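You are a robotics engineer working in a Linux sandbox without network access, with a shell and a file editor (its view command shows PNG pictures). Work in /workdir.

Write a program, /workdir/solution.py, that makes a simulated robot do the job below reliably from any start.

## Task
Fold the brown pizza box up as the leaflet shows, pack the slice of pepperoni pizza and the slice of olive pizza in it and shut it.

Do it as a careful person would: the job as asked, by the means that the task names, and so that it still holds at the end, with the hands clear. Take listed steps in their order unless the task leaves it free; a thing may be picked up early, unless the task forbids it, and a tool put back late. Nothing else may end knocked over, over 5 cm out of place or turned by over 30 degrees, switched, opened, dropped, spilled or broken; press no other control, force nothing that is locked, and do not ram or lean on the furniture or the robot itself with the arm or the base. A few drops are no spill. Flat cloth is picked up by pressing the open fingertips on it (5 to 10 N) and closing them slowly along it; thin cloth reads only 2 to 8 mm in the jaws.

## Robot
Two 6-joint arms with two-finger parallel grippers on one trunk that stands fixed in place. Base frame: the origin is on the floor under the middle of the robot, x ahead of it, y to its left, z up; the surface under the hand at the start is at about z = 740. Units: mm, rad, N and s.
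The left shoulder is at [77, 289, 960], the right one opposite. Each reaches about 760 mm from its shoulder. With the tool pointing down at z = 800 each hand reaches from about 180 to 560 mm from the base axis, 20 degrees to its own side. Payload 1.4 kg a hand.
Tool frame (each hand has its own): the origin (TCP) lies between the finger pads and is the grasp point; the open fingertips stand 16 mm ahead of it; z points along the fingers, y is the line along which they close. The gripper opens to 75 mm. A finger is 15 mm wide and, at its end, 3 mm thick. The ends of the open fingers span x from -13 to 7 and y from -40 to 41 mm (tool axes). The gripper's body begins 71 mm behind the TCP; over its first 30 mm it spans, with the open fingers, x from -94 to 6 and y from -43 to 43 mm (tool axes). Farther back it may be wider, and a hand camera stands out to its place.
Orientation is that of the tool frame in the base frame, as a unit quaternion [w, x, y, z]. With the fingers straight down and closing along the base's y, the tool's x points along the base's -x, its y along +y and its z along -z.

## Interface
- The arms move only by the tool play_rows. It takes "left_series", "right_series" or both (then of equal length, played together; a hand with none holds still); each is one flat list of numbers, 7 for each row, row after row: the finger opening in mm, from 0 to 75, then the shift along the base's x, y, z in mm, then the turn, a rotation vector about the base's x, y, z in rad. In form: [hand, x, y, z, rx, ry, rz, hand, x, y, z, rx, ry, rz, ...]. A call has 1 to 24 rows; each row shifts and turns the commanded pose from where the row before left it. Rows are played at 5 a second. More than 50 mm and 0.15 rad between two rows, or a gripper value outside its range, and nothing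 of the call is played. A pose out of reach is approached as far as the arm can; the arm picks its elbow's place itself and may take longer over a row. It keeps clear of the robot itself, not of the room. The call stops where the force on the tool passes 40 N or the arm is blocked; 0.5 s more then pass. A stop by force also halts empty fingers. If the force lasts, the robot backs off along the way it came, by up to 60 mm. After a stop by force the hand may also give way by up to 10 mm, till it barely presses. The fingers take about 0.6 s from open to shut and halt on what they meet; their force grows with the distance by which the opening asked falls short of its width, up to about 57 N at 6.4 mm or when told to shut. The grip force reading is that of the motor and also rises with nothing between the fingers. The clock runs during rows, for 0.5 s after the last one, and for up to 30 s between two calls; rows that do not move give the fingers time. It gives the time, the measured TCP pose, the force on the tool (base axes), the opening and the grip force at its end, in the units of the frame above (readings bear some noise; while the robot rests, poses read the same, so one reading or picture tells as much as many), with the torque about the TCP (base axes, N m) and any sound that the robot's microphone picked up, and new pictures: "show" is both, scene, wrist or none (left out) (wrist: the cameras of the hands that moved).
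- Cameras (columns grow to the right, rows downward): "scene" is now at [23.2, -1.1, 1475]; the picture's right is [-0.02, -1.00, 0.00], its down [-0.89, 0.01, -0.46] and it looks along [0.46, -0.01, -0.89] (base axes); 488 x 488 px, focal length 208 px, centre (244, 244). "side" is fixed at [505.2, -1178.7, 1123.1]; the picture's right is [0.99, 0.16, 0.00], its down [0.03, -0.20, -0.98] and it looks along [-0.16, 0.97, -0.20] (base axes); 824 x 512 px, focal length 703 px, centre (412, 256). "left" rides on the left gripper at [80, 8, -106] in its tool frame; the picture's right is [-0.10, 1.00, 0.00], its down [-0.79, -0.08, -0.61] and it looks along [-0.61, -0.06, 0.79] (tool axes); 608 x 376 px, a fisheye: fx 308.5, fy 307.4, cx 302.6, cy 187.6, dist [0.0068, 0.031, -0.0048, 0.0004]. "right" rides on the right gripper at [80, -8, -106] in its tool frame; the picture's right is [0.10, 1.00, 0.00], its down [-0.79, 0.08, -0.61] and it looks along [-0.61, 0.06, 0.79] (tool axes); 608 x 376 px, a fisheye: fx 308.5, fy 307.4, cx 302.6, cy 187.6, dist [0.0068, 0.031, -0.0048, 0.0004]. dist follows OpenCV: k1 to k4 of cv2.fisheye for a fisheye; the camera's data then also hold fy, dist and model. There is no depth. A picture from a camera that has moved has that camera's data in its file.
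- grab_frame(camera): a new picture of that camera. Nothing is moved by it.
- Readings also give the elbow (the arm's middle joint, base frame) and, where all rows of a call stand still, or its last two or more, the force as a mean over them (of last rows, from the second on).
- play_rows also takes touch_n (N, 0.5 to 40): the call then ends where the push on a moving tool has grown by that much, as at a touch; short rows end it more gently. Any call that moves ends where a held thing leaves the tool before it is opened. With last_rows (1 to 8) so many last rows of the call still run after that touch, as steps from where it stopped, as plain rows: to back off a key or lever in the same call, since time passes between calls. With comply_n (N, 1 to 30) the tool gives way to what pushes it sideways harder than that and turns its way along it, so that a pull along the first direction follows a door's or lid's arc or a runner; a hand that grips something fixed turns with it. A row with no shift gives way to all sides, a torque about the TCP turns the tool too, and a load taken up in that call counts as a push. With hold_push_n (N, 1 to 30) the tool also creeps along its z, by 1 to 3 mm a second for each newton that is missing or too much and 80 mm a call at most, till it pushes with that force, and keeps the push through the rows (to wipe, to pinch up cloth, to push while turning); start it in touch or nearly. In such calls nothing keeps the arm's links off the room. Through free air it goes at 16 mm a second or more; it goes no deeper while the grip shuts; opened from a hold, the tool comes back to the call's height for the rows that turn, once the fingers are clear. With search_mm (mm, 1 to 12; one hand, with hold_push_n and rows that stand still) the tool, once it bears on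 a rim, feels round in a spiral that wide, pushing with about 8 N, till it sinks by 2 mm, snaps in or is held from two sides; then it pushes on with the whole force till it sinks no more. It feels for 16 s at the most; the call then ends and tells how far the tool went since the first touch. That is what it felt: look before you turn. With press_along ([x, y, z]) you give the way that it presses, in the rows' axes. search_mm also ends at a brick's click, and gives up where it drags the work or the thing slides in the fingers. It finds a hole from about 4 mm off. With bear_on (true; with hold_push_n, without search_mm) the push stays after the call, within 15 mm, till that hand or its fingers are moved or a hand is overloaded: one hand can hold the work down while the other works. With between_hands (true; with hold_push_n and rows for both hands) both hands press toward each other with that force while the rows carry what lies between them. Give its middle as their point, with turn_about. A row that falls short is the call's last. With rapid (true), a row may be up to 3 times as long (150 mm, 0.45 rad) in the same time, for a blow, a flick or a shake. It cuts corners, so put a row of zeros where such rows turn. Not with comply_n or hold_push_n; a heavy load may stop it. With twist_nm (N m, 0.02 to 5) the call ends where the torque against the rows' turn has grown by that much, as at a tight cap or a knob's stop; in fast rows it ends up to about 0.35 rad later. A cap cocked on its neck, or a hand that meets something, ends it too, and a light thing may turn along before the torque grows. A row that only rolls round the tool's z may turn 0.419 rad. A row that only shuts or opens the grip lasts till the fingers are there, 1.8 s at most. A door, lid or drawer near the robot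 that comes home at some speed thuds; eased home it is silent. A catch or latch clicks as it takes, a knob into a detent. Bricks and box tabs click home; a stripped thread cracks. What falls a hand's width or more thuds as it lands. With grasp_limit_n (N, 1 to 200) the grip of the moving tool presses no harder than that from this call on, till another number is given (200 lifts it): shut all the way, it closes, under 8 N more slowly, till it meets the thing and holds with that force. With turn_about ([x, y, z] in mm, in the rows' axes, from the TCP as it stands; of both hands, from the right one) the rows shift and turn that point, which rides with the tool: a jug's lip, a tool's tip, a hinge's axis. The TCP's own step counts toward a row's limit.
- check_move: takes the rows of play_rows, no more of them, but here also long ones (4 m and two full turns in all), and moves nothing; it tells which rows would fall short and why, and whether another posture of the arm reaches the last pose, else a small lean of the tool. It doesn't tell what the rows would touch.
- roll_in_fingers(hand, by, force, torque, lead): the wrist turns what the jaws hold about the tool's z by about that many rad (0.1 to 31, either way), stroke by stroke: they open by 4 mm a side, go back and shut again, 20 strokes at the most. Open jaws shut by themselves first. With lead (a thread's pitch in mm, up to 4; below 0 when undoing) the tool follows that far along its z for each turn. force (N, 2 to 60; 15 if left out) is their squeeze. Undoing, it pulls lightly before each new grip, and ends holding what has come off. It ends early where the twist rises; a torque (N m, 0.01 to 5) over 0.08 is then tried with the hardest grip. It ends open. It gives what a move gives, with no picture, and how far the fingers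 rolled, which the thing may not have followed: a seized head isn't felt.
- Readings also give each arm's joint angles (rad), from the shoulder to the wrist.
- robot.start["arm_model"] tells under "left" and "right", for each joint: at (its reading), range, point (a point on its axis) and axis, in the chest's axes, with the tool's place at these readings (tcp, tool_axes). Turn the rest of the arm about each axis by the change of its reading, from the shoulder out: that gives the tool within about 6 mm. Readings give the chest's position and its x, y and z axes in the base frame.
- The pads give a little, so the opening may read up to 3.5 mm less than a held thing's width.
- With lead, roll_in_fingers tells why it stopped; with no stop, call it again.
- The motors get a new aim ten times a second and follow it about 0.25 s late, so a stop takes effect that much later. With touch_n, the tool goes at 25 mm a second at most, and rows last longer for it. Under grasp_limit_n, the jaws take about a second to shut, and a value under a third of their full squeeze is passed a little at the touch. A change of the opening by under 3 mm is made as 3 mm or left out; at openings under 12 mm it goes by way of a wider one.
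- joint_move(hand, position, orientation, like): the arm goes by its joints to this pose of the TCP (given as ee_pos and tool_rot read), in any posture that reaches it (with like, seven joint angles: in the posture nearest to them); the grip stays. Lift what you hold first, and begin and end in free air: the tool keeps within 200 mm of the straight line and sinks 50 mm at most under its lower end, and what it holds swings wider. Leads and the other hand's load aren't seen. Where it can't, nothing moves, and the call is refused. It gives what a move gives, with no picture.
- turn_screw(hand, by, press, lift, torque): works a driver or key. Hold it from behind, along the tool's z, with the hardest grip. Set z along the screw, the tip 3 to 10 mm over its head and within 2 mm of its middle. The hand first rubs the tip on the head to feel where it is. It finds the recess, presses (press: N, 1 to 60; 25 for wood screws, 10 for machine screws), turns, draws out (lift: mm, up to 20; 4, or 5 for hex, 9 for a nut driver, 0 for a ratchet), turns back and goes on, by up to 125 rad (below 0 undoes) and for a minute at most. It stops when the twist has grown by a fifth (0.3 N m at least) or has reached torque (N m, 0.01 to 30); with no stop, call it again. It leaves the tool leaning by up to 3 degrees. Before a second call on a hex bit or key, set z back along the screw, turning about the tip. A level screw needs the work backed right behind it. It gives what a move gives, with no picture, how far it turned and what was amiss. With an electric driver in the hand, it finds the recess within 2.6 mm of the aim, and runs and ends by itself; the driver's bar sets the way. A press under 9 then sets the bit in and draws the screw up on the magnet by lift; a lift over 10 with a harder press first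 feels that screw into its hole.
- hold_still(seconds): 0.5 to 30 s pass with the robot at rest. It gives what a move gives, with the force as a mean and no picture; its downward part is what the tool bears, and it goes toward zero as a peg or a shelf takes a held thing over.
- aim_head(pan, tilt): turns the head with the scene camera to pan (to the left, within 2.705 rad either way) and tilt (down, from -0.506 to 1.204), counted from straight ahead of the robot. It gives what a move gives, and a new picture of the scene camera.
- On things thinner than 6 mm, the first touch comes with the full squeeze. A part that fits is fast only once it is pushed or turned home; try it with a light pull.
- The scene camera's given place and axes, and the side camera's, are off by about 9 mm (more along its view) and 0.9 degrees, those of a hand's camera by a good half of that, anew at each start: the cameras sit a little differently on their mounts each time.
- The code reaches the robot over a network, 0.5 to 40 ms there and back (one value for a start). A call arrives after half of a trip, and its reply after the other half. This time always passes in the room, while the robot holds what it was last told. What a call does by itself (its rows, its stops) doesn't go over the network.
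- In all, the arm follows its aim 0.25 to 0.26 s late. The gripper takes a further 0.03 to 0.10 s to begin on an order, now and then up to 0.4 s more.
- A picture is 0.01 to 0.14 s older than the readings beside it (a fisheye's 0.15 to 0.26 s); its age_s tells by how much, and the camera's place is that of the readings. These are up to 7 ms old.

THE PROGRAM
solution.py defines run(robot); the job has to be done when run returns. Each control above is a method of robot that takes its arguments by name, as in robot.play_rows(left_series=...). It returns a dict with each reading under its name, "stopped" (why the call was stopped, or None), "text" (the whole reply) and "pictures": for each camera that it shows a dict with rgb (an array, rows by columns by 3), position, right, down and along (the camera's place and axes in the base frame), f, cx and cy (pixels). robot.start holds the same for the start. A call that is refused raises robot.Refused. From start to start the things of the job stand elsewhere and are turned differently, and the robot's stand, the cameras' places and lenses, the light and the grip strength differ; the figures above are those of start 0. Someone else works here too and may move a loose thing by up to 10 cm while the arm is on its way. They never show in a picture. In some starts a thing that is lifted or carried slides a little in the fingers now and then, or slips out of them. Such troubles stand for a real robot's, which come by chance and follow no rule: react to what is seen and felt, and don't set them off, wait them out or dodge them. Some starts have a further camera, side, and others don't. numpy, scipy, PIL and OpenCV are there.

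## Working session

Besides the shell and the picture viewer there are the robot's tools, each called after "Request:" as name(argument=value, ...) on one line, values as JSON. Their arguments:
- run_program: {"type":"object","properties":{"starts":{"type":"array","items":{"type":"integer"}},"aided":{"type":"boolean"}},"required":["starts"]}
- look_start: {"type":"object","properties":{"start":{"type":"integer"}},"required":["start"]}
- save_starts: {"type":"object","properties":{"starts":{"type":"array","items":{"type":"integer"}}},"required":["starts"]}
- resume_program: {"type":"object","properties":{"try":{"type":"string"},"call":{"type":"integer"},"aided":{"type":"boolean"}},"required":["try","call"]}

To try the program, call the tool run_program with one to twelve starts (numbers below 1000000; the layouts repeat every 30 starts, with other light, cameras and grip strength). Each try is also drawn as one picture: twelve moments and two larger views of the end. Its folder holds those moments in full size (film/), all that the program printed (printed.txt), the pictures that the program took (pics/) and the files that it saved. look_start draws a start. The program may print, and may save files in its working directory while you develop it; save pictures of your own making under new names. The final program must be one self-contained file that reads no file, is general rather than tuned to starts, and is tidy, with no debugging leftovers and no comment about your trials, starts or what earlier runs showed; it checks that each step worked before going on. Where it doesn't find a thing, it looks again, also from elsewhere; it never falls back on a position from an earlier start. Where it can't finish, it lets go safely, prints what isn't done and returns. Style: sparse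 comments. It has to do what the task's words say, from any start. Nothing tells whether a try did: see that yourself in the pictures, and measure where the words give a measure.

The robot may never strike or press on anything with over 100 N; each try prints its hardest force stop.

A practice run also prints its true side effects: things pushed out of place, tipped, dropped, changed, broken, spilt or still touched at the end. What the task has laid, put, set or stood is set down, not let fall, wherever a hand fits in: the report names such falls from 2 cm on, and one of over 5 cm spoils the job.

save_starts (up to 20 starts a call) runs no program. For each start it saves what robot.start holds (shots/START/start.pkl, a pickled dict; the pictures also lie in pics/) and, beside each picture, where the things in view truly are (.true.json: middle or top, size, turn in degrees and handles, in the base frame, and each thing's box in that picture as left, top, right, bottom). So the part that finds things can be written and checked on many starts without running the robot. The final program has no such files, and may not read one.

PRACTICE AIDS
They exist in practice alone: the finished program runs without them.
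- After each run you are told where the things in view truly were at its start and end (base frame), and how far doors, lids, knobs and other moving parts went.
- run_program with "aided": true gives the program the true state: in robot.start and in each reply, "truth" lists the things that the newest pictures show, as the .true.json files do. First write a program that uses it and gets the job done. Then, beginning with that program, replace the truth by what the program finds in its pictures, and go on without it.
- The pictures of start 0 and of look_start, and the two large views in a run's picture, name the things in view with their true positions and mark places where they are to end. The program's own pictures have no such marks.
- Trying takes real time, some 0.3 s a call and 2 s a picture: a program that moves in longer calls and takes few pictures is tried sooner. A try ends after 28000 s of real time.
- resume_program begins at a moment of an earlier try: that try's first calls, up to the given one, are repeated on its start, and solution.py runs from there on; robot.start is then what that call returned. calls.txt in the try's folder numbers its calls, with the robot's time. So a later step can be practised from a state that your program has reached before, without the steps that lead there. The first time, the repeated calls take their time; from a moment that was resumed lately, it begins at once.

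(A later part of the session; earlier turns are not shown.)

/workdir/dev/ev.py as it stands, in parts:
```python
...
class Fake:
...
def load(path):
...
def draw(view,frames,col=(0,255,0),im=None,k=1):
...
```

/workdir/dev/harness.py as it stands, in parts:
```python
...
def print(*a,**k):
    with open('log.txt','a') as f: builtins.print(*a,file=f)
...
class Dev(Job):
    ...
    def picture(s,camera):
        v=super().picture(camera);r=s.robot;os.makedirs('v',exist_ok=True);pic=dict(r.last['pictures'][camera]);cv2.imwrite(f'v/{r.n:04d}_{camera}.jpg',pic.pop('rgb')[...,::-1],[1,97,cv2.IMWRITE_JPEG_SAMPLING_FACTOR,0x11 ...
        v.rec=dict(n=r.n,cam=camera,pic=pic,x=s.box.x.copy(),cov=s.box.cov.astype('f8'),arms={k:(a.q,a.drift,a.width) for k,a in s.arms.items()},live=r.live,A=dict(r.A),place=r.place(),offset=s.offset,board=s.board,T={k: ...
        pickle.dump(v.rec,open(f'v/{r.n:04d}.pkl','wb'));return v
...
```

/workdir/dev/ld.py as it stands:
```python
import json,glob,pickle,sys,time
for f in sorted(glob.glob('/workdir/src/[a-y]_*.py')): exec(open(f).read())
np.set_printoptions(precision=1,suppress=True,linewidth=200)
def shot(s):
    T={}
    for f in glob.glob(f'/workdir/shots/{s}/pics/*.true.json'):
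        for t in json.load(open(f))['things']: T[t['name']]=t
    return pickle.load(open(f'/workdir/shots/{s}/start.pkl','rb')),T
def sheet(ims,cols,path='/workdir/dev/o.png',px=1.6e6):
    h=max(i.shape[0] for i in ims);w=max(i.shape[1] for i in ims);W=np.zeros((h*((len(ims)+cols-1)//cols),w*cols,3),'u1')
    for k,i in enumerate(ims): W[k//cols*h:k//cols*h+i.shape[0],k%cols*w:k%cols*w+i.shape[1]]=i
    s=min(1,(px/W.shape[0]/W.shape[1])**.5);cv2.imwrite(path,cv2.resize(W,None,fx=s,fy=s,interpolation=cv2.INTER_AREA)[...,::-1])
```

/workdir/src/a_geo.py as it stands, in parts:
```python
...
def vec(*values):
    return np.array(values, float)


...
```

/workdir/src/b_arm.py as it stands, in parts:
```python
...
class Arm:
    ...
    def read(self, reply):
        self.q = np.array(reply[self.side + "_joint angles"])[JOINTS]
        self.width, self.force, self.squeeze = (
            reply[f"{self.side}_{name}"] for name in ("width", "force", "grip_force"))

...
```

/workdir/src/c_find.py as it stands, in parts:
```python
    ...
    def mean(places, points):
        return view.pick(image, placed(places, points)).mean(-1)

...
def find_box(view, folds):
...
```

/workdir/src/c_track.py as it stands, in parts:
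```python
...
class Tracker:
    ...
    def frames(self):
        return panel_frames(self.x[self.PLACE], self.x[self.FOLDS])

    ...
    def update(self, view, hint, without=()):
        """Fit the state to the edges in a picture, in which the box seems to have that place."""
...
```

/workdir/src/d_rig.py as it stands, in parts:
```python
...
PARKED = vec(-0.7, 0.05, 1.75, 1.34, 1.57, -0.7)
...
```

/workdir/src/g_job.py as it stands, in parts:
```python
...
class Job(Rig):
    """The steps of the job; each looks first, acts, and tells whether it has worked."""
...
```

```bash
cd /workdir && cat src/c_track.py; sed -n 1,70p src/d_rig.py
```

```text
def edge_samples(step=5.0):
    """Points on the cut edges and creases: panel, place, direction, and the panel across."""
    names, rows = list(PANELS), []
    for name, (parent, point, out, outline) in PANELS.items():
        children = [child for child in HINGES if PANELS[child][0] == name]
        for a, b in zip(outline, np.roll(outline, -1, 0)):
            if any(max(abs((v - PANELS[c][1]) @ PANELS[c][2]) for v in (a, b)) < 0.1
                   for c in children):
                continue
            crease = parent and max(abs((v - point) @ out) for v in (a, b)) < 0.1
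            count = int(norm(b - a) / step)
            for t in (np.arange(count) + 0.5) / max(count, 1):
                rows.append([names.index(name), *(a + (b - a) * t), *unit(b - a),
                             names.index(parent) if crease else -1])
    rows = np.array(rows)
    return rows[:, 0].astype(int), rows[:, 1:4], rows[:, 4:7], rows[:, 7].astype(int)


def carried_by(name):
    return [] if name == "base" else [name] + carried_by(PANELS[name][0])


SAMPLES = edge_samples()
CARRIES = np.array([[hinge in carried_by(name) for hinge in HINGES] for name in PANELS])
HULLS = [cv2.convexHull(panel[3][:, :2].astype("f4"))[:, 0].astype(float)
         for panel in PANELS.values()]
OUTWARDS = [(np.roll(hull, -1, 0) - hull) @ np.array([[0, -1], [1, 0]]) for hull in HULLS]
RIMS = [np.vstack([np.linspace(a, b, int(norm(b - a) / 20) + 1, endpoint=False)
                   for a, b in zip(outline, np.roll(outline, -1, 0))])
        for *_, outline in PANELS.values()]
OUTLINE, GROOVE, FLUTES, STEP = range(4)
Fit = namedtuple("Fit", "mark quality x cov missed")
RIDGE = [list(PANELS).index(name) for name in ("top", "inner")]


def cast(frames, origin, rays):
    """How far along each ray each panel lies; inf where the ray misses it."""
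    hits = []
    for (p, r), hull, outward in zip(frames.values(), HULLS, OUTWARDS):
        start, way = (origin - p) @ r, r.T @ rays.T
        far = -start[2] / (way[2] + 1e-12)
        spot = start[:2, None] + way[:2] * far
        within = (outward @ spot <= dot(hull, outward)[:, None]).all(0)
        hits.append(np.where(within & (far > 0), far, np.inf))
    return np.array(hits).T


def sample(image, pixels):
    u = pixels.astype("f4").reshape(len(pixels), -1, 2)
    return cv2.remap(image, u, None, cv2.INTER_LINEAR,
                     borderMode=cv2.BORDER_REPLICATE).reshape(pixels.shape[:-1])


def silhouette(view, frames):
    mask = np.zeros(view.free.shape, "u1")
    for (p, r), rim in zip(frames.values(), RIMS):
        cv2.fillPoly(mask, [np.int32(view.pixel(p + rim @ r.T) * 8 + 0.5)], 1, shift=3)
    return mask


class Edges:
    """The edges of the box that a view should show: outlines, flat creases and edges over card."""

    def __init__(self, view, frames, without=(), border=5):
        panel, spot, way, across = SAMPLES
        origins, rots = (np.array(v) for v in zip(*frames.values()))
        point = origins[panel] + np.einsum("nij,nj->ni", rots[panel], spot)
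        keep = view.inside(view.pixel(point), border)
        keep &= view.pick(view.free, point) >= (border > 0)
        keep &= ~CARRIES[:, [HINGES.index(hinge) for hinge in without]].any(1)[panel]
        panel, point, way, across = panel[keep], point[keep], way[keep], across[keep]
        along, normal = np.einsum("nij,nj->ni", rots[panel], way), rots[panel][:, :, 2]
        out, sight = cross(along, normal), unit(view.p - point)
        facing, hits, rows = dot(sight, normal), cast(frames, view.p, -sight), np.arange(len(panel))
        hits[rows, panel] = hits[rows, np.where(across < 0, panel, across)] = np.inf
        seen = hits.min(1) > norm(point - view.p, axis=1) - 1.5
        flat = (across >= 0) & (dot(normal, rots[across][:, :, 2]) > 0.97)
        bent, aside = (across >= 0) & ~flat, unit(cross(along, sight))
        point = point + np.where(bent[:, None], aside, normal) * np.sign(facing)[:, None] * CARD / 2
        pixel = view.pixel(point)
        slopes = (view.pixel(point[:, None] + 0.1 * np.eye(3)) - pixel[:, None]) * 10
        run = np.einsum("nij,ni->nj", slopes, along)
        side = unit(run) @ np.array([[0, 1], [-1, 0]])
        side *= np.sign(np.einsum("nij,ni,nj->n", slopes, out, side))[:, None]
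        gain = np.einsum("nij,nj->ni", slopes, side)
        beyond = view.ray(pixel + side * (2 + 5 * norm(gain, axis=1))[:, None])
        outline = ~flat & np.isinf(cast(frames, view.p, beyond).min(1))
        raised = (across < 0) & (point[:, 2] > TABLE + 9)
        keep = seen & (outline | raised | flat & ~np.isin(panel, RIDGE))
        keep &= (np.abs(facing) > 0.12) | raised & (dot(sight, out) > 0)
        cut = np.abs(dot(gain, normal)) * CARD * (dot(sight, out) > 0) * (across < 0)
        kind = np.select([flat, raised & (cut > 2) & (np.abs(way[:, 1]) > 0.7), outline],
                         [GROOVE, FLUTES, OUTLINE], STEP)
        self.panel, self.point, self.pixel = panel[keep], point[keep], pixel[keep]
        self.side, self.run, self.gain = side[keep], run[keep], gain[keep]
        self.outline, self.kind = outline[keep], kind[keep]
        self.wide = np.where(flat, np.maximum(4 * dot(gain, out), 2), cut)[keep]

    def strength(self, view, offsets):
        """How much the picture looks like each edge at some offsets across it."""
        def at(image, shift, along=(-1.7, 0, 1.7)):
            moved = (offsets[own] + np.reshape(shift, (-1, 1)))[..., None] * self.side[own, None]
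            return np.array(
                [sample(image, (self.pixel + self.run * by)[own, None] + moved) for by in along])

        def light(shift):
            return at(view.light, shift).mean(0)

        def warmth(shift):
            return at(view.warmth, shift).mean(0)

        marks = np.zeros(offsets.shape)
        for kind in set(self.kind):
            own = self.kind == kind
            wide = self.wide[own]
            if kind == OUTLINE:
                marks[own] = (warmth(-1) - warmth(1)) / (light(-3) + 20) * (light(4 + wide) > 55)
                continue
            if kind == GROOVE:
                middle = (light(0) + light(wide / 4) + light(-wide / 4)) / 3
                change = 4 * (np.minimum(light(-wide), light(wide)) - middle)
            elif kind == FLUTES:
                band = np.array(
                    [at(view.light, wide * share, range(-4, 5)) for share in (0.2, 0.5, 0.8)])
                middle, change = band.mean((0, 1)), 1.5 * band.std(1).mean(0)
            else:
                middle, change = light(0), np.abs(light(-1) - light(1))
            marks[own] = change / (middle + 20) * (warmth(wide / 3 - 1) > 0.25 * middle)
        return marks

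    def match(self, view, reach):
        """Search across each edge for its place in the picture."""
        steps = np.linspace(-1, 1, 41 if reach.max() > 6 else 21)
        offsets = reach[:, None] * steps
        score = self.strength(view, offsets)
        best, rows = (score * (1 - 0.3 * steps ** 2)).argmax(1), np.arange(len(reach))
        found = (score[rows, best] > 0.1) & (np.abs(steps[best]) < 1)
        found &= (self.kind == OUTLINE) | (reach < 12)
        return offsets[rows, best], found


def likeness(view, frames, grooves=True):
    """How well the box in that state explains the picture, in pixels of edge."""
    edges = Edges(view, frames)
    if not len(edges.kind):
        return 0
    offsets = np.tile(np.linspace(-2.5, 2.5, 5), (len(edges.kind), 1))
    most = 1 + 0.6 * (edges.kind == FLUTES)
    support = np.clip(edges.strength(view, offsets).max(1) / 0.2, 0, most) - 0.5
    support[(edges.kind == OUTLINE) & (sample(view.light, edges.pixel + 4 * edges.side) < 60)] = 0
    lengths = 5 * norm(edges.run, axis=1) * (grooves | (edges.kind != GROOVE))
    return support @ lengths + view.solid[silhouette(view, frames) > 0].sum() / 6


def misfit(view, frames):
    """The share of the box's outline at which card is missing or runs on."""
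    mask, size = silhouette(view, frames), np.ones((11, 11), "u1")
    inner, outer = cv2.erode(mask, size), cv2.dilate(mask, size)
    inner = view.tint[inner > cv2.erode(inner, None)]
    outer = view.tint[cv2.dilate(outer, None) > outer]
    wrong = (inner < -0.7).sum() + (outer > 1.3).sum()
    return (wrong + 30) / (np.count_nonzero(np.r_[inner, outer]) + 30)


def slide_to_fit(view, place, folds, doubtful, span):
    """The place within a span at which the box's outline fits the picture best."""
    edges = Edges(view, panel_frames(place, folds), doubtful, -span * 3)
    spots, gain = edges.point[edges.outline], edges.gain[edges.outline]
    spin = turn(Z, place[2])
    spots, out = (spots - vec(*place[:2], TABLE)) @ spin, unit(gain) @ spin
    if len(spots) < 20:
        return place
    size, step = vec(1, 1, 1 / 170), max(8, span / 7)
    widths = np.resize([2.5, 5, step], len(spots))[:, None]
    fit = contrast(view, view.brown, spots - out * widths, spots + out * widths)
    seeds = place + grid(*[np.arange(-span, span + 1, step)] * 3) * size

    def score(places):
        return fit(places) - norm((places - place) / size, axis=-1) / span / 50

    return best_place(score, seeds, size * step / 2)[0]


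class Tracker:
    """A Kalman filter over the box's place and folds and the errors of arms and cameras."""

    PLACE, FOLDS = slice(0, 3), slice(3, 17)
    CAMERAS = {"left": slice(17, 44), "right": slice(44, 71), "scene": slice(71, 77)}

    def __init__(self, arms):
        self.arms, self.fixed = arms, set(HINGES)
        spread = np.r_[15, 15, 0.05, np.full(14, 1e-3), Arm.SPREAD, Arm.SPREAD,
                       9, 9, 14, np.full(3, 0.015)]
        self.adopt(np.r_[np.zeros(17), Arm.MEAN, Arm.MEAN, np.zeros(6)], np.diag(spread ** 2))

    def adopt(self, x, cov):
        self.x, self.cov = x, cov
        for side, arm in self.arms.items():
            arm.errors = x[self.CAMERAS[side]].copy()

    @property
    def place(self):
        return self.x[self.PLACE].copy()

    @property
    def folds(self):
        return self.x[self.FOLDS].copy()

    def frames(self):
        return panel_frames(self.x[self.PLACE], self.x[self.FOLDS])

    def angle(self, name):
        return deg(self.x[3 + HINGES.index(name)])

    def spread(self, name):
        return deg(np.sqrt(np.diag(self.cov)[3 + HINGES.index(name)]))

    def expect(self, name, angle, spread):
        i = 3 + HINGES.index(name)
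        self.x[i], self.cov[i], self.cov[:, i] = rad(angle), 0, 0
        self.cov[i, i] = rad(spread) ** 2
        self.fixed = self.fixed - {name} if spread else self.fixed | {name}

    def loosen(self, shift):
        self.cov[:3, :3] += np.diag(vec(shift, shift, shift / 150) ** 2)

    def camera(self, view, x):
        errors, play = x[self.CAMERAS[view.name]], np.r_[x[77:], np.zeros(6)][:6]
        if view.name in self.arms:
            arm = self.arms[view.name]
            return arm.camera(arm.q + play, errors)
        return view.given[0] + errors[:3], rot_exp(errors[3:]) @ view.given[1]

    def aim(self, view):
        view.p, view.r = self.camera(view, self.x)
        return view

    def camera_twists(self, view, x):
        p, r = self.camera(view, x)
        twists = np.zeros((len(x), 6))
        for i in [*range(77)[self.CAMERAS[view.name]], *range(77, len(x))]:
            p1, r1 = self.camera(view, x + 1e-4 * (np.arange(len(x)) == i))
            spin = rot_log(r1 @ r.T) / 1e-4
            twists[i] = -np.r_[(p1 - p) / 1e-4 + cross(p, spin), spin]
        return twists

    def jacobian(self, edges, frames, twists):
        """How each edge shifts across itself with the state."""
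        twists[:3] = [*X, 0, 0, 0], [*Y, 0, 0, 0], [*cross(frames["base"][0], Z), *Z]
        for i, name in enumerate(HINGES):
            (p, r), (_, pivot, outward, _) = frames[name], PANELS[name]
            axis = r @ cross(outward, Z)
            twists[3 + i] = np.r_[cross(p + r @ pivot, axis), axis]
        jac = np.c_[edges.gain, cross(edges.point, edges.gain)] @ twists.T
        jac[:, self.FOLDS] *= CARRIES[edges.panel]
        return jac

    def update(self, view, hint, without=()):
        """Fit the state to the edges in a picture, in which the box seems to have that place."""
        prior = np.r_[self.x, np.zeros(6)]
        cov = np.diag(np.r_[np.zeros(77), np.full(6, 0.002 ** 2)])
        cov[:77, :77] = self.cov
        root = np.linalg.cholesky(cov + 1e-14 * np.eye(83))
        x, twists = prior, self.camera_twists(view, prior)
        for share in (None, 0.8, 0.5, 0.3, 0.15, 0, 0):
            view.p, view.r = self.camera(view, x)
            frames = panel_frames(x[self.PLACE], x[self.FOLDS])
            edges = Edges(view, frames, without)
            if len(edges.panel) < 12:
                return edges.panel, edges.panel < 0
            slopes = self.jacobian(edges, frames, twists)
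            jac = slopes @ root
            if share is None:
                shift = slopes[:, :3] @ (hint - x[:3])
                found, reach, miss = 1, 20, 0 * shift
            else:
                near = np.maximum(1.6 * norm(edges.gain, axis=1), 3)
                reach = np.maximum(np.minimum(norm(jac, axis=1), 7 * near) * share, near)
                miss, found = shift, _ = edges.match(view, reach)
            wanted = shift + slopes @ (x - prior)
            for power in (1, 1, 2, 2):
                weight = found / (1 + (miss * 3 / reach) ** 2) ** power / (reach / 2) ** 2
                weight *= np.where(edges.kind == STEP, 0.3, 1)
                info = np.eye(83) + (jac.T * weight) @ jac
                step = np.linalg.solve(info, (jac.T * weight) @ wanted)
                miss = wanted - jac @ step
            x = prior + root @ step
        view.p, view.r = self.camera(view, x)
        self.adopt(x[:77], (root @ np.linalg.solve(info, root.T))[:77, :77])
        return edges.panel, found & (np.abs(miss) < reach / 2)

    def calibrate(self, view, span):
        """Learn a camera's errors from a picture of the box at rest, if it fits."""
        before, fits = (self.x, self.cov), []
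        slid = slide_to_fit(self.aim(view), self.place, self.folds, (), span)
        for hint in np.linspace(self.place, slid, 3):
            _, good = self.update(view, hint)
            fits.append((self.quality(view, good), self.x, self.cov))
            self.adopt(*before)
        quality, *fit = max(fits, key=lambda fit: fit[0])
        self.adopt(*(fit if quality > 0.6 else before))
        self.aim(view)
        return bool(quality > 0.6)

    def quality(self, view, good):
        return good.sum() / (len(good) + 5) - 2 * misfit(view, self.frames())

    def scan(self, view, hinge):
        """Try a fold at every angle, and take the one that the picture speaks for."""
        folds, usual, spread = self.folds, self.angle(hinge), self.spread(hinge)
        angles, marks = np.r_[usual, np.arange(0, 118, 3)], []
        for angle in angles:
            folds[HINGES.index(hinge)] = rad(angle)
            marks.append(likeness(view, panel_frames(self.place, folds), False))
        marks = marks - 8 * np.log1p(((angles - usual) / max(spread, 3)) ** 2)
        self.x[3 + HINGES.index(hinge)] = rad(angles[marks.argmax()])
        return self.angle(hinge)

    def explain(self, view, place, hinges):
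        """Starting from a place, search for the doubtful folds, and fit all to the edges."""
        self.loosen(norm((place - self.place) * vec(1, 1, 150)))
        self.x[:3], before = place, (np.r_[place, self.x[3:]], self.cov.copy())
        if hinges:
            self.update(view, place, hinges)
            place, angles = self.place, [self.scan(view, hinge) for hinge in hinges]
            self.adopt(*before)
            for hinge, angle in zip(hinges, angles):
                self.expect(hinge, angle, max(self.spread(hinge), 6))
        panels, good = self.update(view, place)
        missed = [hinge for i, hinge in enumerate(HINGES, 1) if hinge not in (*self.fixed, "back")
                  and 4 + good[panels == i].sum() < 0.55 * (panels == i).sum()]
        mark = likeness(view, self.frames())
        return Fit(mark, self.quality(view, good), self.x, self.cov, missed)

    def locate(self, view, hinges=(), held=False):
        """Find the box in a picture, first near where it was; tells how well that went."""
        for i, hinge in enumerate(HINGES, 3):
            self.cov[i, i] += rad(0.3 + (self.x[i] > 0.1)) ** 2 * (hinge not in self.fixed)
        start = self.x, self.cov

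        def attempt(best, span, hinges):
            self.adopt(start[0].copy(), start[1].copy())
            place = best.x[:3] if best else self.place
            if span:
                place = slide_to_fit(self.aim(view), self.place, self.folds, hinges, span)
            fit = self.explain(view, place, hinges)
            return best if best and best.mark + 30 + span > fit.mark else fit

        best = attempt(None, 0, hinges)
        for span, enough in [(16, 0.75)] if held else [(32, 0.75), (126, 0.5)]:
            if best.quality < enough:
                best = attempt(best, span, hinges)
        if set(best.missed) - set(hinges) and not held:
            suspects = [hinge for hinge in HINGES if hinge in (*hinges, *best.missed)]
            refolded = attempt(best, 0, suspects)
            best = refolded if best.quality > 0.15 or refolded.quality > 0.5 else best
        self.adopt(*(best[2:4] if best.quality > 0.3 else start))
        self.aim(view)
        return best.quality

    def recognise(self, view, states, held):
        """Which of some sets of folds the picture shows; None if it shows none of them."""
        start, fits = (self.x, self.cov), []
        for state in states:
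            self.adopt(start[0].copy(), start[1].copy())
            for hinge, (angle, spread) in state.items():
                self.expect(hinge, angle, spread)
            if self.locate(view, held=held) > 0.3:
                fits.append(
                    (likeness(view, self.frames(), False), state, self.fixed, self.x, self.cov))
        _, state, self.fixed, *fit = max(fits, key=lambda fit: fit[0],
                                         default=(0, None, self.fixed, *start))
        self.adopt(*fit)
        return state

    def see_fingertips(self, view):
        """The open fingertips in the picture tell where the camera sits on the hand."""
        arm = self.arms[view.name]
        value = gaussian_filter(view.rgb.max(2).astype("f4"), 0.6)
        tips = np.array([[6, sign * (arm.width / 2 + 1), 0] for sign in (-1, 1)])

        def predict(x):
            view.p, view.r = self.camera(view, x)
            p, r = arm.pose(errors=x[self.CAMERAS[arm.side]])
            return view.pixel(p + tips @ r.T).ravel()

        seen = []
        for u in predict(self.x).reshape(2, 2):
            left, top = int(u[0]) - 45, int(u[1]) - 45
            patch = cv2.resize(value[top:top + 110, left:left + 90], None, fx=4, fy=4,
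                               interpolation=cv2.INTER_CUBIC)
            level = (np.percentile(patch[-40:], 10) + np.median(patch[:120])) / 2
            labels = cv2.connectedComponents((patch < level).astype("u1"))[1]
            rows, cols = np.nonzero(labels == np.bincount(labels[-1], minlength=2)[1:].argmax() + 1)
            if len(rows) < 500:
                return False
            end = (rows > rows.min() + 4) & (rows < rows.min() + 12)
            if rows.min() == 0 or not 4 < np.ptp(cols[end]) < 48:
                return False
            seen += [left + (cols[end].mean() + 0.5) / 4 - 0.5, top + rows.min() / 4 - 0.5]
        x = self.x
        for _ in range(3):
            now, jac = predict(x), np.zeros((4, 77))
            for i in range(77)[self.CAMERAS[arm.side]][21:]:
                jac[:, i] = (predict(x + 1e-4 * (np.arange(77) == i)) - now) / 1e-4
            error = seen - now + jac @ (x - self.x)
            doubt = np.linalg.inv(jac @ self.cov @ jac.T + 0.6 * np.eye(4))
            gain = self.cov @ jac.T @ doubt
            x = self.x + gain @ error
        if error @ doubt @ error > 30:
            return False
        self.adopt(x, self.cov - gain @ jac @ self.cov)
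        return True
def attitude(heading, lean=(0, 0), pitch=0):
    """The tool pointing down; the wrist goes over by lean, and back from its heading by pitch."""
    over = rot_exp(rad(vec(-lean[1], lean[0], 0)))
    return over @ turn(Z, rad(heading)) @ DOWN @ turn(Y, -rad(pitch))


def block(p, r, low, high):
    low, high = vec(*low), vec(*high)
    return p + r @ (low + high) / 2, r, (high - low) / 2


def gap(balls, radii, blocks):
    """The least distance between each stack of balls and some blocks."""
    least = np.full(balls.shape[:-2], 1e3)
    for centre, r, half in blocks:
        d = np.abs((balls - centre) @ r) - half
        far = norm(np.maximum(d, 0), axis=-1) + np.minimum(d.max(-1), 0) - radii
        least = np.minimum(least, far.min(-1))
    return least


def gap_between(a, b):
    square = dot(a, a)[..., None] + dot(b, b)[..., None, :] - 2 * a @ b.swapaxes(-1, -2)
    return (np.sqrt(np.abs(square)) - Chain.RADII[:, None] - Chain.RADII).min((-1, -2))


def card_blocks(frames):
    return [block(p, r, PANELS[name][3].min(0) - 1.4 * Z, PANELS[name][3].max(0) + 1.4 * Z)
            for name, (p, r) in frames.items()]


TRUNK = [block(np.zeros(3), np.eye(3), (-165, -435, 793), (165, 435, 860)),
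         block(np.zeros(3), np.eye(3), (-100, -350, 860), (105, 350, 1500))]
TOP = block(np.zeros(3), np.eye(3), (0, -1e3, 0), (1e3, 1e3, TABLE))
PARKED = vec(-0.7, 0.05, 1.75, 1.34, 1.57, -0.7)
FINGER = np.vstack([grid((8, -8), (-2, 5), [2]), grid((8, -52), (-2, 24), [-48]),
                    grid((8, -94), (-2, 36), [-68])])


class Rig:
    """Both arms and the cameras."""

    def __init__(self, robot):
        self.robot = robot
        self.left, self.right = Arm(robot.start, "left"), Arm(robot.start, "right")
        self.arms = {"left": self.left, "right": self.right}
        self.box = Tracker(self.arms)
        self.things, self.edge, self.clicks = [], (np.zeros(3), -X), 0
        self.random = np.random.default_rng(1)

    def other(self, arm):
        return self.right if arm is self.left else self.left

    def room(self, arm, q):
        """How much more than the usual distance the arm keeps from everything."""
        other, true = self.other(arm), arm.balls(q)
        told = arm.chain.balls(q, arm.opening)
        return np.min([
            gap(told[..., :-6, :], Chain.RADII[:-6], TRUNK) - 22,
            gap_between(told, other.chain.balls(other.last_aim(), other.opening)) - 35,
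            gap_between(true, other.balls(other.q_plan)) - 25,
            gap(true, Chain.RADII, [TOP, *self.things, *card_blocks(self.box.frames())]) - 30],
            axis=0)

    def route(self, arm, goal):
        """Plan a clear way to some joint angles."""
        start, share = arm.q_plan, np.linspace(0, 1, 16)[:, None]
        ends = np.minimum(self.room(arm, np.array([start, goal])) - 3, 0)
        allowed = np.r_[ends[0] * (1 - share[:, 0]), ends[1] * share[:, 0]]
        for spread in (0.1, 0.25, 0.5, 0.8):
```

```bash
cd /workdir && cat dev/mk.sh && cat dev/harness.py 2>/dev/null | cut -c1-220 | head -150; ls dev; cat src/z_run.py
```

```text
#!/bin/bash
# usage: mk.sh 'STRICT=1;RESCUE=1;LAST=99'
cd /workdir; { echo "import os;os.environ['OPENBLAS_NUM_THREADS']='1'"; for f in src/[a-y]_*.py dev/harness.py; do cat $f; echo; echo; done; echo "STRICT=1;RESCUE=1;LAST=99;FINE=0;FAILAT=[];DROP=[];$1"; } > solution.py; python3 -c "import solution"
import pickle,time,os,builtins,traceback
from scipy.optimize import least_squares
np.set_printoptions(precision=1,suppress=True,linewidth=200)
def print(*a,**k):
    with open('log.txt','a') as f: builtins.print(*a,file=f)
TN={'front':'front wall','top':'wall top','inner':'inner wall','back':'back wall','lid':'lid','flap':'lid flap'}
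for _s,_n in((1,'right'),(-1,'left')):
    TN.update({('side',_s):_n+' side',('front ear',_s):_n+' front ear',('back ear',_s):_n+' back ear',('wing',_s):_n+' lid wing'})
def short(n): return n if isinstance(n,str) else ''.join(w[0] for w in n[0].split())+('+' if n[1]>0 else '-')
class Abort(Exception): pass
class Spy:
    KNOWN=('stopped','text','clock','truth','pictures','taken','chest','head pan','left_','right_','left joints allow','right joints allow','stops so far')
    def __init__(s,robot,n=0):
        s.r=robot;s.start=robot.start;s.Refused=robot.Refused;s.n=n;s.A={};s.job=None;s.played=None,n;s.note(robot.start)
    def note(s,r):
        s.clock=r.get('clock',0);s.last=r;s.T={t['name']:t for t in r.get('truth',[])}
        s.live={h:s.T['brown pizza box '+TN[h]]['now'] for h in HINGES if 'brown pizza box '+TN[h] in s.T}
        ch={h:v for h,v in s.live.items() if abs(v-s.A.get(h,0))>1.5};s.A.update(ch);return ch
    def place(s):
        b=s.T.get('brown pizza box')
        if not b: return None
        a=[(np.array(s.T['brown pizza box '+TN[h]]['pivot'][:2]),PANELS[h][1][:2]) for h in('front','back',('side',1),('side',-1)) if h in s.live]+[(np.array(b['centre'][:2]),np.zeros(2))]
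        return least_squares(lambda x:np.r_[np.concatenate([x[:2]+turn(Z,x[2])[:2,:2]@q-p for p,q in a]),deg(x[2])-b['yaw']],[*b['centre'][:2],rad(b['yaw'])]).x
    def __getattr__(s,name):
        f=getattr(s.r,name)
        def g(**kw):
            try: r=f(**kw)
            except s.Refused as e:
                print('! refused',name,e);raise
            s.n+=1;ch=s.note(r)
            if name=='play_rows': s.played=r,s.n
            if r.get('stopped'): print(f'! {s.n}',r['stopped'][:110])
            for k in r:
                if not k.startswith(s.KNOWN): print(f'! {s.n}',k,str(r[k])[:120])
            if name=='play_rows' and s.job:
                st=[x for x in traceback.extract_stack()[:-1] if x.name not in('play','slice_picture','settle','visit','look','glance','viewpoint','insist','still_picture','box_picture')][-1];b=s.T.get('brown pizza box',
                for a in s.job.arms.values():
                    a.read(r)
                    if a.side+'_series' in kw: o+=f" {a.side[0]}{np.round((a.pose()[0]-vec(*s.job.box.x[:2],741.4))@B)} lag{a.lag()@B} w{a.width} g{r.get(a.side+'_grip_force')} F{np.round(vec(*r.get(a.side+'_mean force',
                print(f'    {s.n} {st.name}:{st.lineno}{re.sub(r"  +"," ",o)} |',' '.join(f'{short(h)}={v:.0f}' for h,v in ch.items()) if st.name not in('seat_tabs',) else ' '.join(f'{s.live.get(h,-1):.1f}' for h in(*FRO
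            if STRICT and ('held thing' not in (r.get('stopped') or 'held thing') or any('out of reach' in k for k in r)): raise Abort('stop')
            return r
        return g
class Dev(Job):
    offset=None
    def play(s,**k):
        while FINE and traceback.extract_stack()[-2].name==FINE and any(len(a.rows)>2 for a in s.arms.values()):
            rest={a:a.rows[2:] for a in s.arms.values()}
            for a in rest: del a.rows[2:]
            super().play(**k)
            for a in rest: a.rows=rest[a]
        super().play(**k)
        if FAILAT and s.robot.n>=FAILAT[0]:
            del FAILAT[0]
            for a in s.arms.values(): s.take_up(a,a.q);a.forget_plan()
            raise Failed('injected')
    def picture(s,camera):
        v=super().picture(camera);r=s.robot;os.makedirs('v',exist_ok=True);pic=dict(r.last['pictures'][camera]);cv2.imwrite(f'v/{r.n:04d}_{camera}.jpg',pic.pop('rgb')[...,::-1],[1,97,cv2.IMWRITE_JPEG_SAMPLING_FACTOR,0x11
        v.rec=dict(n=r.n,cam=camera,pic=pic,x=s.box.x.copy(),cov=s.box.cov.astype('f8'),arms={k:(a.q,a.drift,a.width) for k,a in s.arms.items()},live=r.live,A=dict(r.A),place=r.place(),offset=s.offset,board=s.board,T={k:
        pickle.dump(v.rec,open(f'v/{r.n:04d}.pkl','wb'));return v
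    def track(s,view,hinges=(),held=False):
        view.rec.update(hinges=hinges,held=held,fixed=set(s.box.fixed));pickle.dump(view.rec,open(f'v/{view.rec["n"]:04d}.pkl','wb'))
        w=s.box.locate(view,hinges,held);ok=w>0.3;r=s.robot;o=f'  L{r.n} {view.name[0]} {"ok" if ok else "NO"}{w:.2f}';t=r.place();bad=False
        if t is not None and s.offset is not None:
            e=(s.box.place-t-s.offset)*vec(1,1,57.3);o+=f' e{e}'
            if np.abs(e*vec(1,1,2)).max()>7:
                bad=True
                if RESCUE: s.box.adopt(np.r_[t+s.offset,s.box.folds,view.rec['x'][17:]],s.box.cov)
        for h,v in r.live.items():
            d=s.box.angle(h)-v
            if h in hinges or abs(d)>4: o+=f' {short(h)}={v:.0f}{d:+.0f}'
            if abs(d)>4:
                bad|=abs(d)>9
                if RESCUE: s.box.expect(h,v,1.5)
        print(o,'BAD' if bad else '');return ok or RESCUE
    def outcome(s,arm):
        hoped=s.outcomes[0];real=s.box.recognise;r=s.robot
        def spied(view,states,h):
            view.rec.update(states=states,fixed=set(s.box.fixed));pickle.dump(view.rec,open(f'v/{view.rec["n"]:04d}.pkl','wb'))
            st=real(view,states,h);t=r.place()
            print(f'  L{r.n} recognise',None if st is None else states.index(st),'' if t is None or s.offset is None else (s.box.place-t-s.offset)*vec(1,1,57.3),*[f'{short(h)}={s.box.angle(h):.0f}/{r.A.get(h,0):.0f}' for
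        s.box.recognise=spied
        try: return super().outcome(arm)
        finally: del s.box.recognise
    def seat_tabs(s,arm,way):
        s.extra=(arm.side,vars(way));save(s,7.5);super().seat_tabs(arm,way)
    def ferry(s,arm,way,end):
        super().ferry(arm,way,end)
        if DROP:
            d=DROP.pop(0)
            if d is not None:
                P=[]
                for q,_ in arm.rows:
                    p,r=arm.pose(q);P.append(p-r@way.r.T@(way.p-SLICE_WEIGHT))
                P=np.array(P)*vec(1,1,0)
                far=(np.abs((P-s.board)@turn(Z,s.board[2]))-BOARD)[:,:2].max(1) if d[0]=='b' else 88-np.abs((P-s.box.place)@turn(Z,s.box.place[2]))[:,:2].max(1)
                k=int(np.argmax(far>d[1]));t=np.clip((d[1]-far[k-1])/(far[k]-far[k-1]),0,1) if k else 1
                q=arm.rows[k-1][0]*(1-t)+arm.rows[k][0]*t;arm.rows=arm.rows[:k]+[(q,0)];s.play();load=arm.load;arm.load=None;arm.forget_plan();arm.grip(arm.width+9);s.play();arm.load=load;arm.grip(0,15);s.play()
                print('  DROPPED',d,[(k,t['centre'],t['yaw'],t['tilt']) for k,t in s.robot.T.items() if 'slice' in k]);raise Failed('test drop')
        if FINE=='cross':
            while arm.rows:
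                rest=arm.rows[2:];del arm.rows[2:];Job.play(s);arm.rows=rest
                print('  X',[(t['centre'][2]-749,t['tilt']) for k,t in s.robot.T.items() if 'slice' in k and t['centre'][2]>775])
    def true_slice(s,kind):
        t=s.robot.T.get(f'slice of {kind} pizza')
        if kind==UPTURNED: t=next((dict(t,yaw=t['yaw']+180) for k,t in s.robot.T.items() if 'slice' in k and t['tilt']>150),None)
        if t is None or s.offset is None: return None
        p=vec(*t['centre'][:2],0)-vec(*s.origin[:2],0);return vec(*(turn(Z,s.offset[2])@p)[:2]+s.origin[:2]+s.offset[:2],rad(t['yaw'])+s.offset[2])
    def survey(s):
        ok=super().survey();print('  survey',ok);r=s.robot;t=r.place()
        if t is not None: s.origin=t;s.offset=s.box.place-t;print('  offset',s.offset*vec(1,1,57.3))
        print('  box',s.box.place*vec(1,1,57.3),'board',s.board*vec(1,1,57.3),'leaflet',s.things[0][0],'edge',s.edge[0][0].round(),s.edge[1]);return ok
    def prepare(s,*a,**k):
        t=time.process_time();o=super().prepare(*a,**k);n=len(o)//2
        print('  plan',s.box.place*vec(1,1,57.3),*[f'{x.side[0]}:{type(w).__name__}'+','.join(f'{k[:3]}{np.round(v)}' for k,v in vars(w).items() if k in('offset','flip','pitch','along','lean','heading','twist','grip','be
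    def carry(s,arm,way,path):
        print('  carry',arm.side[0],getattr(way,'wall','drag'),path[0]*vec(1,1,57.3),path[-1]*vec(1,1,57.3));super().carry(arm,way,path)
    def report(s,e):
        s.planner.caution=0 if isinstance(e,OutOfReach) else min(s.planner.caution+5,12)
        print('!',s.robot.n,'FAILED',str(e)[:50],*[f'{x.name}:{x.lineno}' for x in traceback.extract_tb(e.__traceback__)][1:])
        if STRICT: raise Abort('failed')
    def check_surroundings(s,views):
        old=s.board,s.leaflet;super().check_surroundings(views)
        for n,a,b in zip(('board','leaflet'),old,(s.board,s.leaflet)):
            if a is not None and a is not b: print('!',s.robot.n,'MOVED',n,a,b)
def flat(o): return {k:({a:tuple(b) for a,b in v.items()} if k=='slices' else v) for k,v in vars(o).items() if k not in('robot','arms','left','right','box','chain','planner')}
uid=time.time()
def save(job,i):
    spy=job.robot;r,n=spy.played;name=f'ck{i}' if i%1==0 else f'ck{i}_{spy.n}'
    pickle.dump((tuple(r['left_joint angles'])+tuple(r['right_joint angles'])+(r['clock'],),uid,name),open(name+'.key','wb'))
    pickle.dump((n,i,dict(spy.start,pictures={k:dict(p,rgb=p['rgb'][:2,:2]) for k,p in spy.start['pictures'].items()}),spy.A,[flat(o) for o in(job,job.left,job.right,job.box)]),open(name+'.pkl','wb'))
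def run(robot):
    spy=Spy(robot);first=0;key=tuple(robot.start['left_joint angles'])+tuple(robot.start['right_joint angles'])+(robot.start['clock'],)
    if robot.start['clock']>1:
        import glob
        C=[pickle.load(open(f,'rb')) for f in glob.glob('/workdir/runs/*/ck*.key')];_,run_,k=min((np.abs(np.array(c[0])-key).sum(),c[1],c[2]) for c in C)
        f=[f for f in glob.glob('/workdir/runs/*/ck*.key') if pickle.load(open(f,'rb'))[1:]==(run_,k)][0]
        if 'FROM' in globals(): f='/workdir/runs/%s.key'%FROM[2]
        spy.n,first,spy.start,spy.A,D=pickle.load(open(f[:-3]+'pkl','rb'));job=Dev(spy);print('RESUMED',f)
        for o,d in zip((job,job.left,job.right,job.box),D): vars(o).update(d)
        job.things=[leaflet_block(job.leaflet),*board_blocks(job.board)]
        if 'FROM' in globals():
            rec=pickle.load(open('/workdir/runs/%s/v/%04d.pkl'%FROM[:2],'rb'));job.box.adopt(rec['x'],rec['cov']);spy.n=FROM[1];spy.A=rec['A'];vars(job).update(FROM[3])
            for a in job.arms.values(): a.read(robot.start);a.opening=a.width;job.take_up(a,a.q);a.forget_plan()
    else: job=Dev(spy)
    real2=gauge_slice
    def spied2(view,kind,lies,extent=96):
        l,m=real2(view,kind,lies,extent);t=job.true_slice(kind);T=spy.T.get(f'slice of {kind} pizza',{});p=l.place
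        view.rec.update(gauge=(kind,[tuple(v) for v in lies]));pickle.dump(view.rec,open(f'v/{view.rec["n"]:04d}.pkl','wb'))
        print(f'  {"SG"[extent<90]}{spy.n}',kind,f'{m:.2f} of{len(lies)} floor {l.floor:.0f} tilt {deg(np.arccos(min(1,l.shape[2,2]))):.0f}',*(('moved',within(lies[0].place,p)*vec(1,1,57.3)) if extent<90 else (p*vec(1,1,
__pycache__
all0.png
all1.png
an1.py
an2.py
an3.py
an4.py
an5.py
an6.py
cams.py
cr.py
dbg25.png
dbg26.png
dent.py
dent2.py
dry.py
ev.py
final.sh
geo.py
gr.py
harness.py
kin.py
last.sh
lay.py
ld.py
lg.sh
lint.py
log.sh
log2.sh
m.png
mk.sh
mont.py
o.png
ortho.py
ortho2.py
pk.sh
pnp25.pkl
pnp26.pkl
probe.pkl
roll.py
sl0.py
sl1.py
sub.py
sum.sh
sv.py
t1.py
t2.py
t3.py
t4.py
t5.py
t6.py
t7.py
tr.py
tr2.txt
tr3.txt
trb.py
ts.py
vis0.py
worlds.pkl
worlds2.pkl
wrapl.py
ws.py
ws2.py
def run(robot):
    job = Job(robot)
    steps = list(job.steps())
    while steps and job.achieve(*steps[0][1:]):
        del steps[0]
    job.finish()
    if steps:
        print("Not done:", "; ".join(dict.fromkeys(step[0] for step in steps)))
    else:
        print("The box is folded, packed and shut.")
```

```bash
cd /workdir && tail -28 dev/harness.py | cut -c1-260; cat > dev/sc.py <<'E'
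"""Scene pictures of final-build runs, arms parked: sc.py"""
exec(open('/workdir/dev/ev.py').read())
def scene_of(run,start,name):
    f=Fake();f.start=pickle.load(open(f'/workdir/shots/{start}/start.pkl','rb'));job=Job(f)
    p=f'/workdir/runs/{run}_start{start}/pics/{name}_scene'
    f.pic=dict(json.load(open(p+'.json')),rgb=cv2.imread(p+'.png')[...,::-1].copy())
    for a in job.arms.values(): a.q=a.q_plan=PARKED
    return job,job.picture('scene')
E
ls shots | tr '\n' ' '
```

```text
        for o,d in zip((job,job.left,job.right,job.box),D): vars(o).update(d)
        job.things=[leaflet_block(job.leaflet),*board_blocks(job.board)]
        if 'FROM' in globals():
            rec=pickle.load(open('/workdir/runs/%s/v/%04d.pkl'%FROM[:2],'rb'));job.box.adopt(rec['x'],rec['cov']);spy.n=FROM[1];spy.A=rec['A'];vars(job).update(FROM[3])
            for a in job.arms.values(): a.read(robot.start);a.opening=a.width;job.take_up(a,a.q);a.forget_plan()
    else: job=Dev(spy)
    real2=gauge_slice
    def spied2(view,kind,lies,extent=96):
        l,m=real2(view,kind,lies,extent);t=job.true_slice(kind);T=spy.T.get(f'slice of {kind} pizza',{});p=l.place
        view.rec.update(gauge=(kind,[tuple(v) for v in lies]));pickle.dump(view.rec,open(f'v/{view.rec["n"]:04d}.pkl','wb'))
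        print(f'  {"SG"[extent<90]}{spy.n}',kind,f'{m:.2f} of{len(lies)} floor {l.floor:.0f} tilt {deg(np.arccos(min(1,l.shape[2,2]))):.0f}',*(('moved',within(lies[0].place,p)*vec(1,1,57.3)) if extent<90 else (p*vec(1,1,57.3),)),'err',None if t is None else ve
    globals()['gauge_slice']=spied2
    spy.job=job
    try:
        if 'exp' in globals(): return exp(job)
        for i,step in enumerate(job.steps()):
            if i<first: continue
            if i>=LAST: break
            if i>first:
                save(job,i)
            print(f'STEP {i} call {spy.played[1]} {spy.clock:.0f}s cpu{time.process_time():.0f}',step[0])
            if not job.achieve(*step[1:]): raise Failed(step[0])
        job.finish()
        print('END done',spy.n,spy.clock)
    except Exception as e:
        print('END',spy.n,repr(e),[f'{x.name}:{x.lineno}' for x in traceback.extract_tb(e.__traceback__)][1:])
        if not STRICT: job.finish()
    spy.grab_frame(camera='scene');print('FINAL',' '.join(f'{short(h)}={v:.0f}' for h,v in {**spy.A,**spy.live}.items()))
0 1 10 11 12 13 14 15 16 17 18 19 2 20 21 22 23 24 25 26 27 28 29 3 30 31 32 33 34 35 36 37 38 39 4 40 41 42 43 44 45 46 47 48 49 5 6 7 8 9 
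```

Request:
save_starts(starts=[308])

```text
shots/308: start.pkl, pics/000_scene.true.json, pics/000_right.true.json, pics/000_left.true.json, pics/000_side.true.json
```

```bash
cd /workdir && python3 - <<'E'
exec(open('dev/sc.py').read())
ims=[]
for n in ('003','052','053','101'):
    job,v=scene_of('129',308,n)
    place,mark=find_box(v,job.box.folds)
    job.box.x[:3]=place
    im=draw(v,job.box.frames(),(0,128,255),k=2)
    _,good=job.box.update(v,place)
    print(n,place*vec(1,1,57.3),round(mark,2),job.box.place*vec(1,1,57.3),good.mean(), job.box.x[71:77]*vec(1,1,1,57,57,57))
    im=draw(v,job.box.frames(),im=im,k=2)
    fr=cv2.resize(v.free,None,fx=2,fy=2,interpolation=cv2.INTER_NEAREST)
    im[fr==0]=im[fr==0]*0.6+np.array([60,0,60])
    ims.append(im[200:800,0:700])
sheet(ims[:2],2)
E
```

```text
003 [ 197.9  410.5 -161.6] 0.46 [ 197.8  410.8 -164.5] 0.37272727272727274 [ 0.  -0.1 -1.8 -0.1  0.1  0.3]
052 [ 197.9  410.5 -161.6] 0.46 [ 198.   410.9 -164.5] 0.36253776435045315 [-0.  -0.1 -1.7 -0.1  0.   0.3]
053 [ 197.4  410.9 -161.8] 0.45 [ 197.8  411.4 -164.6] 0.3595166163141994 [-0.1 -0.2 -2.  -0.1  0.   0.3]
101 [ 198.2  411.1 -161.9] 0.45 [ 197.7  410.8 -164.6] 0.38181818181818183 [ 0.2  0.1 -3.2 -0.1  0.1  0.2]
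```

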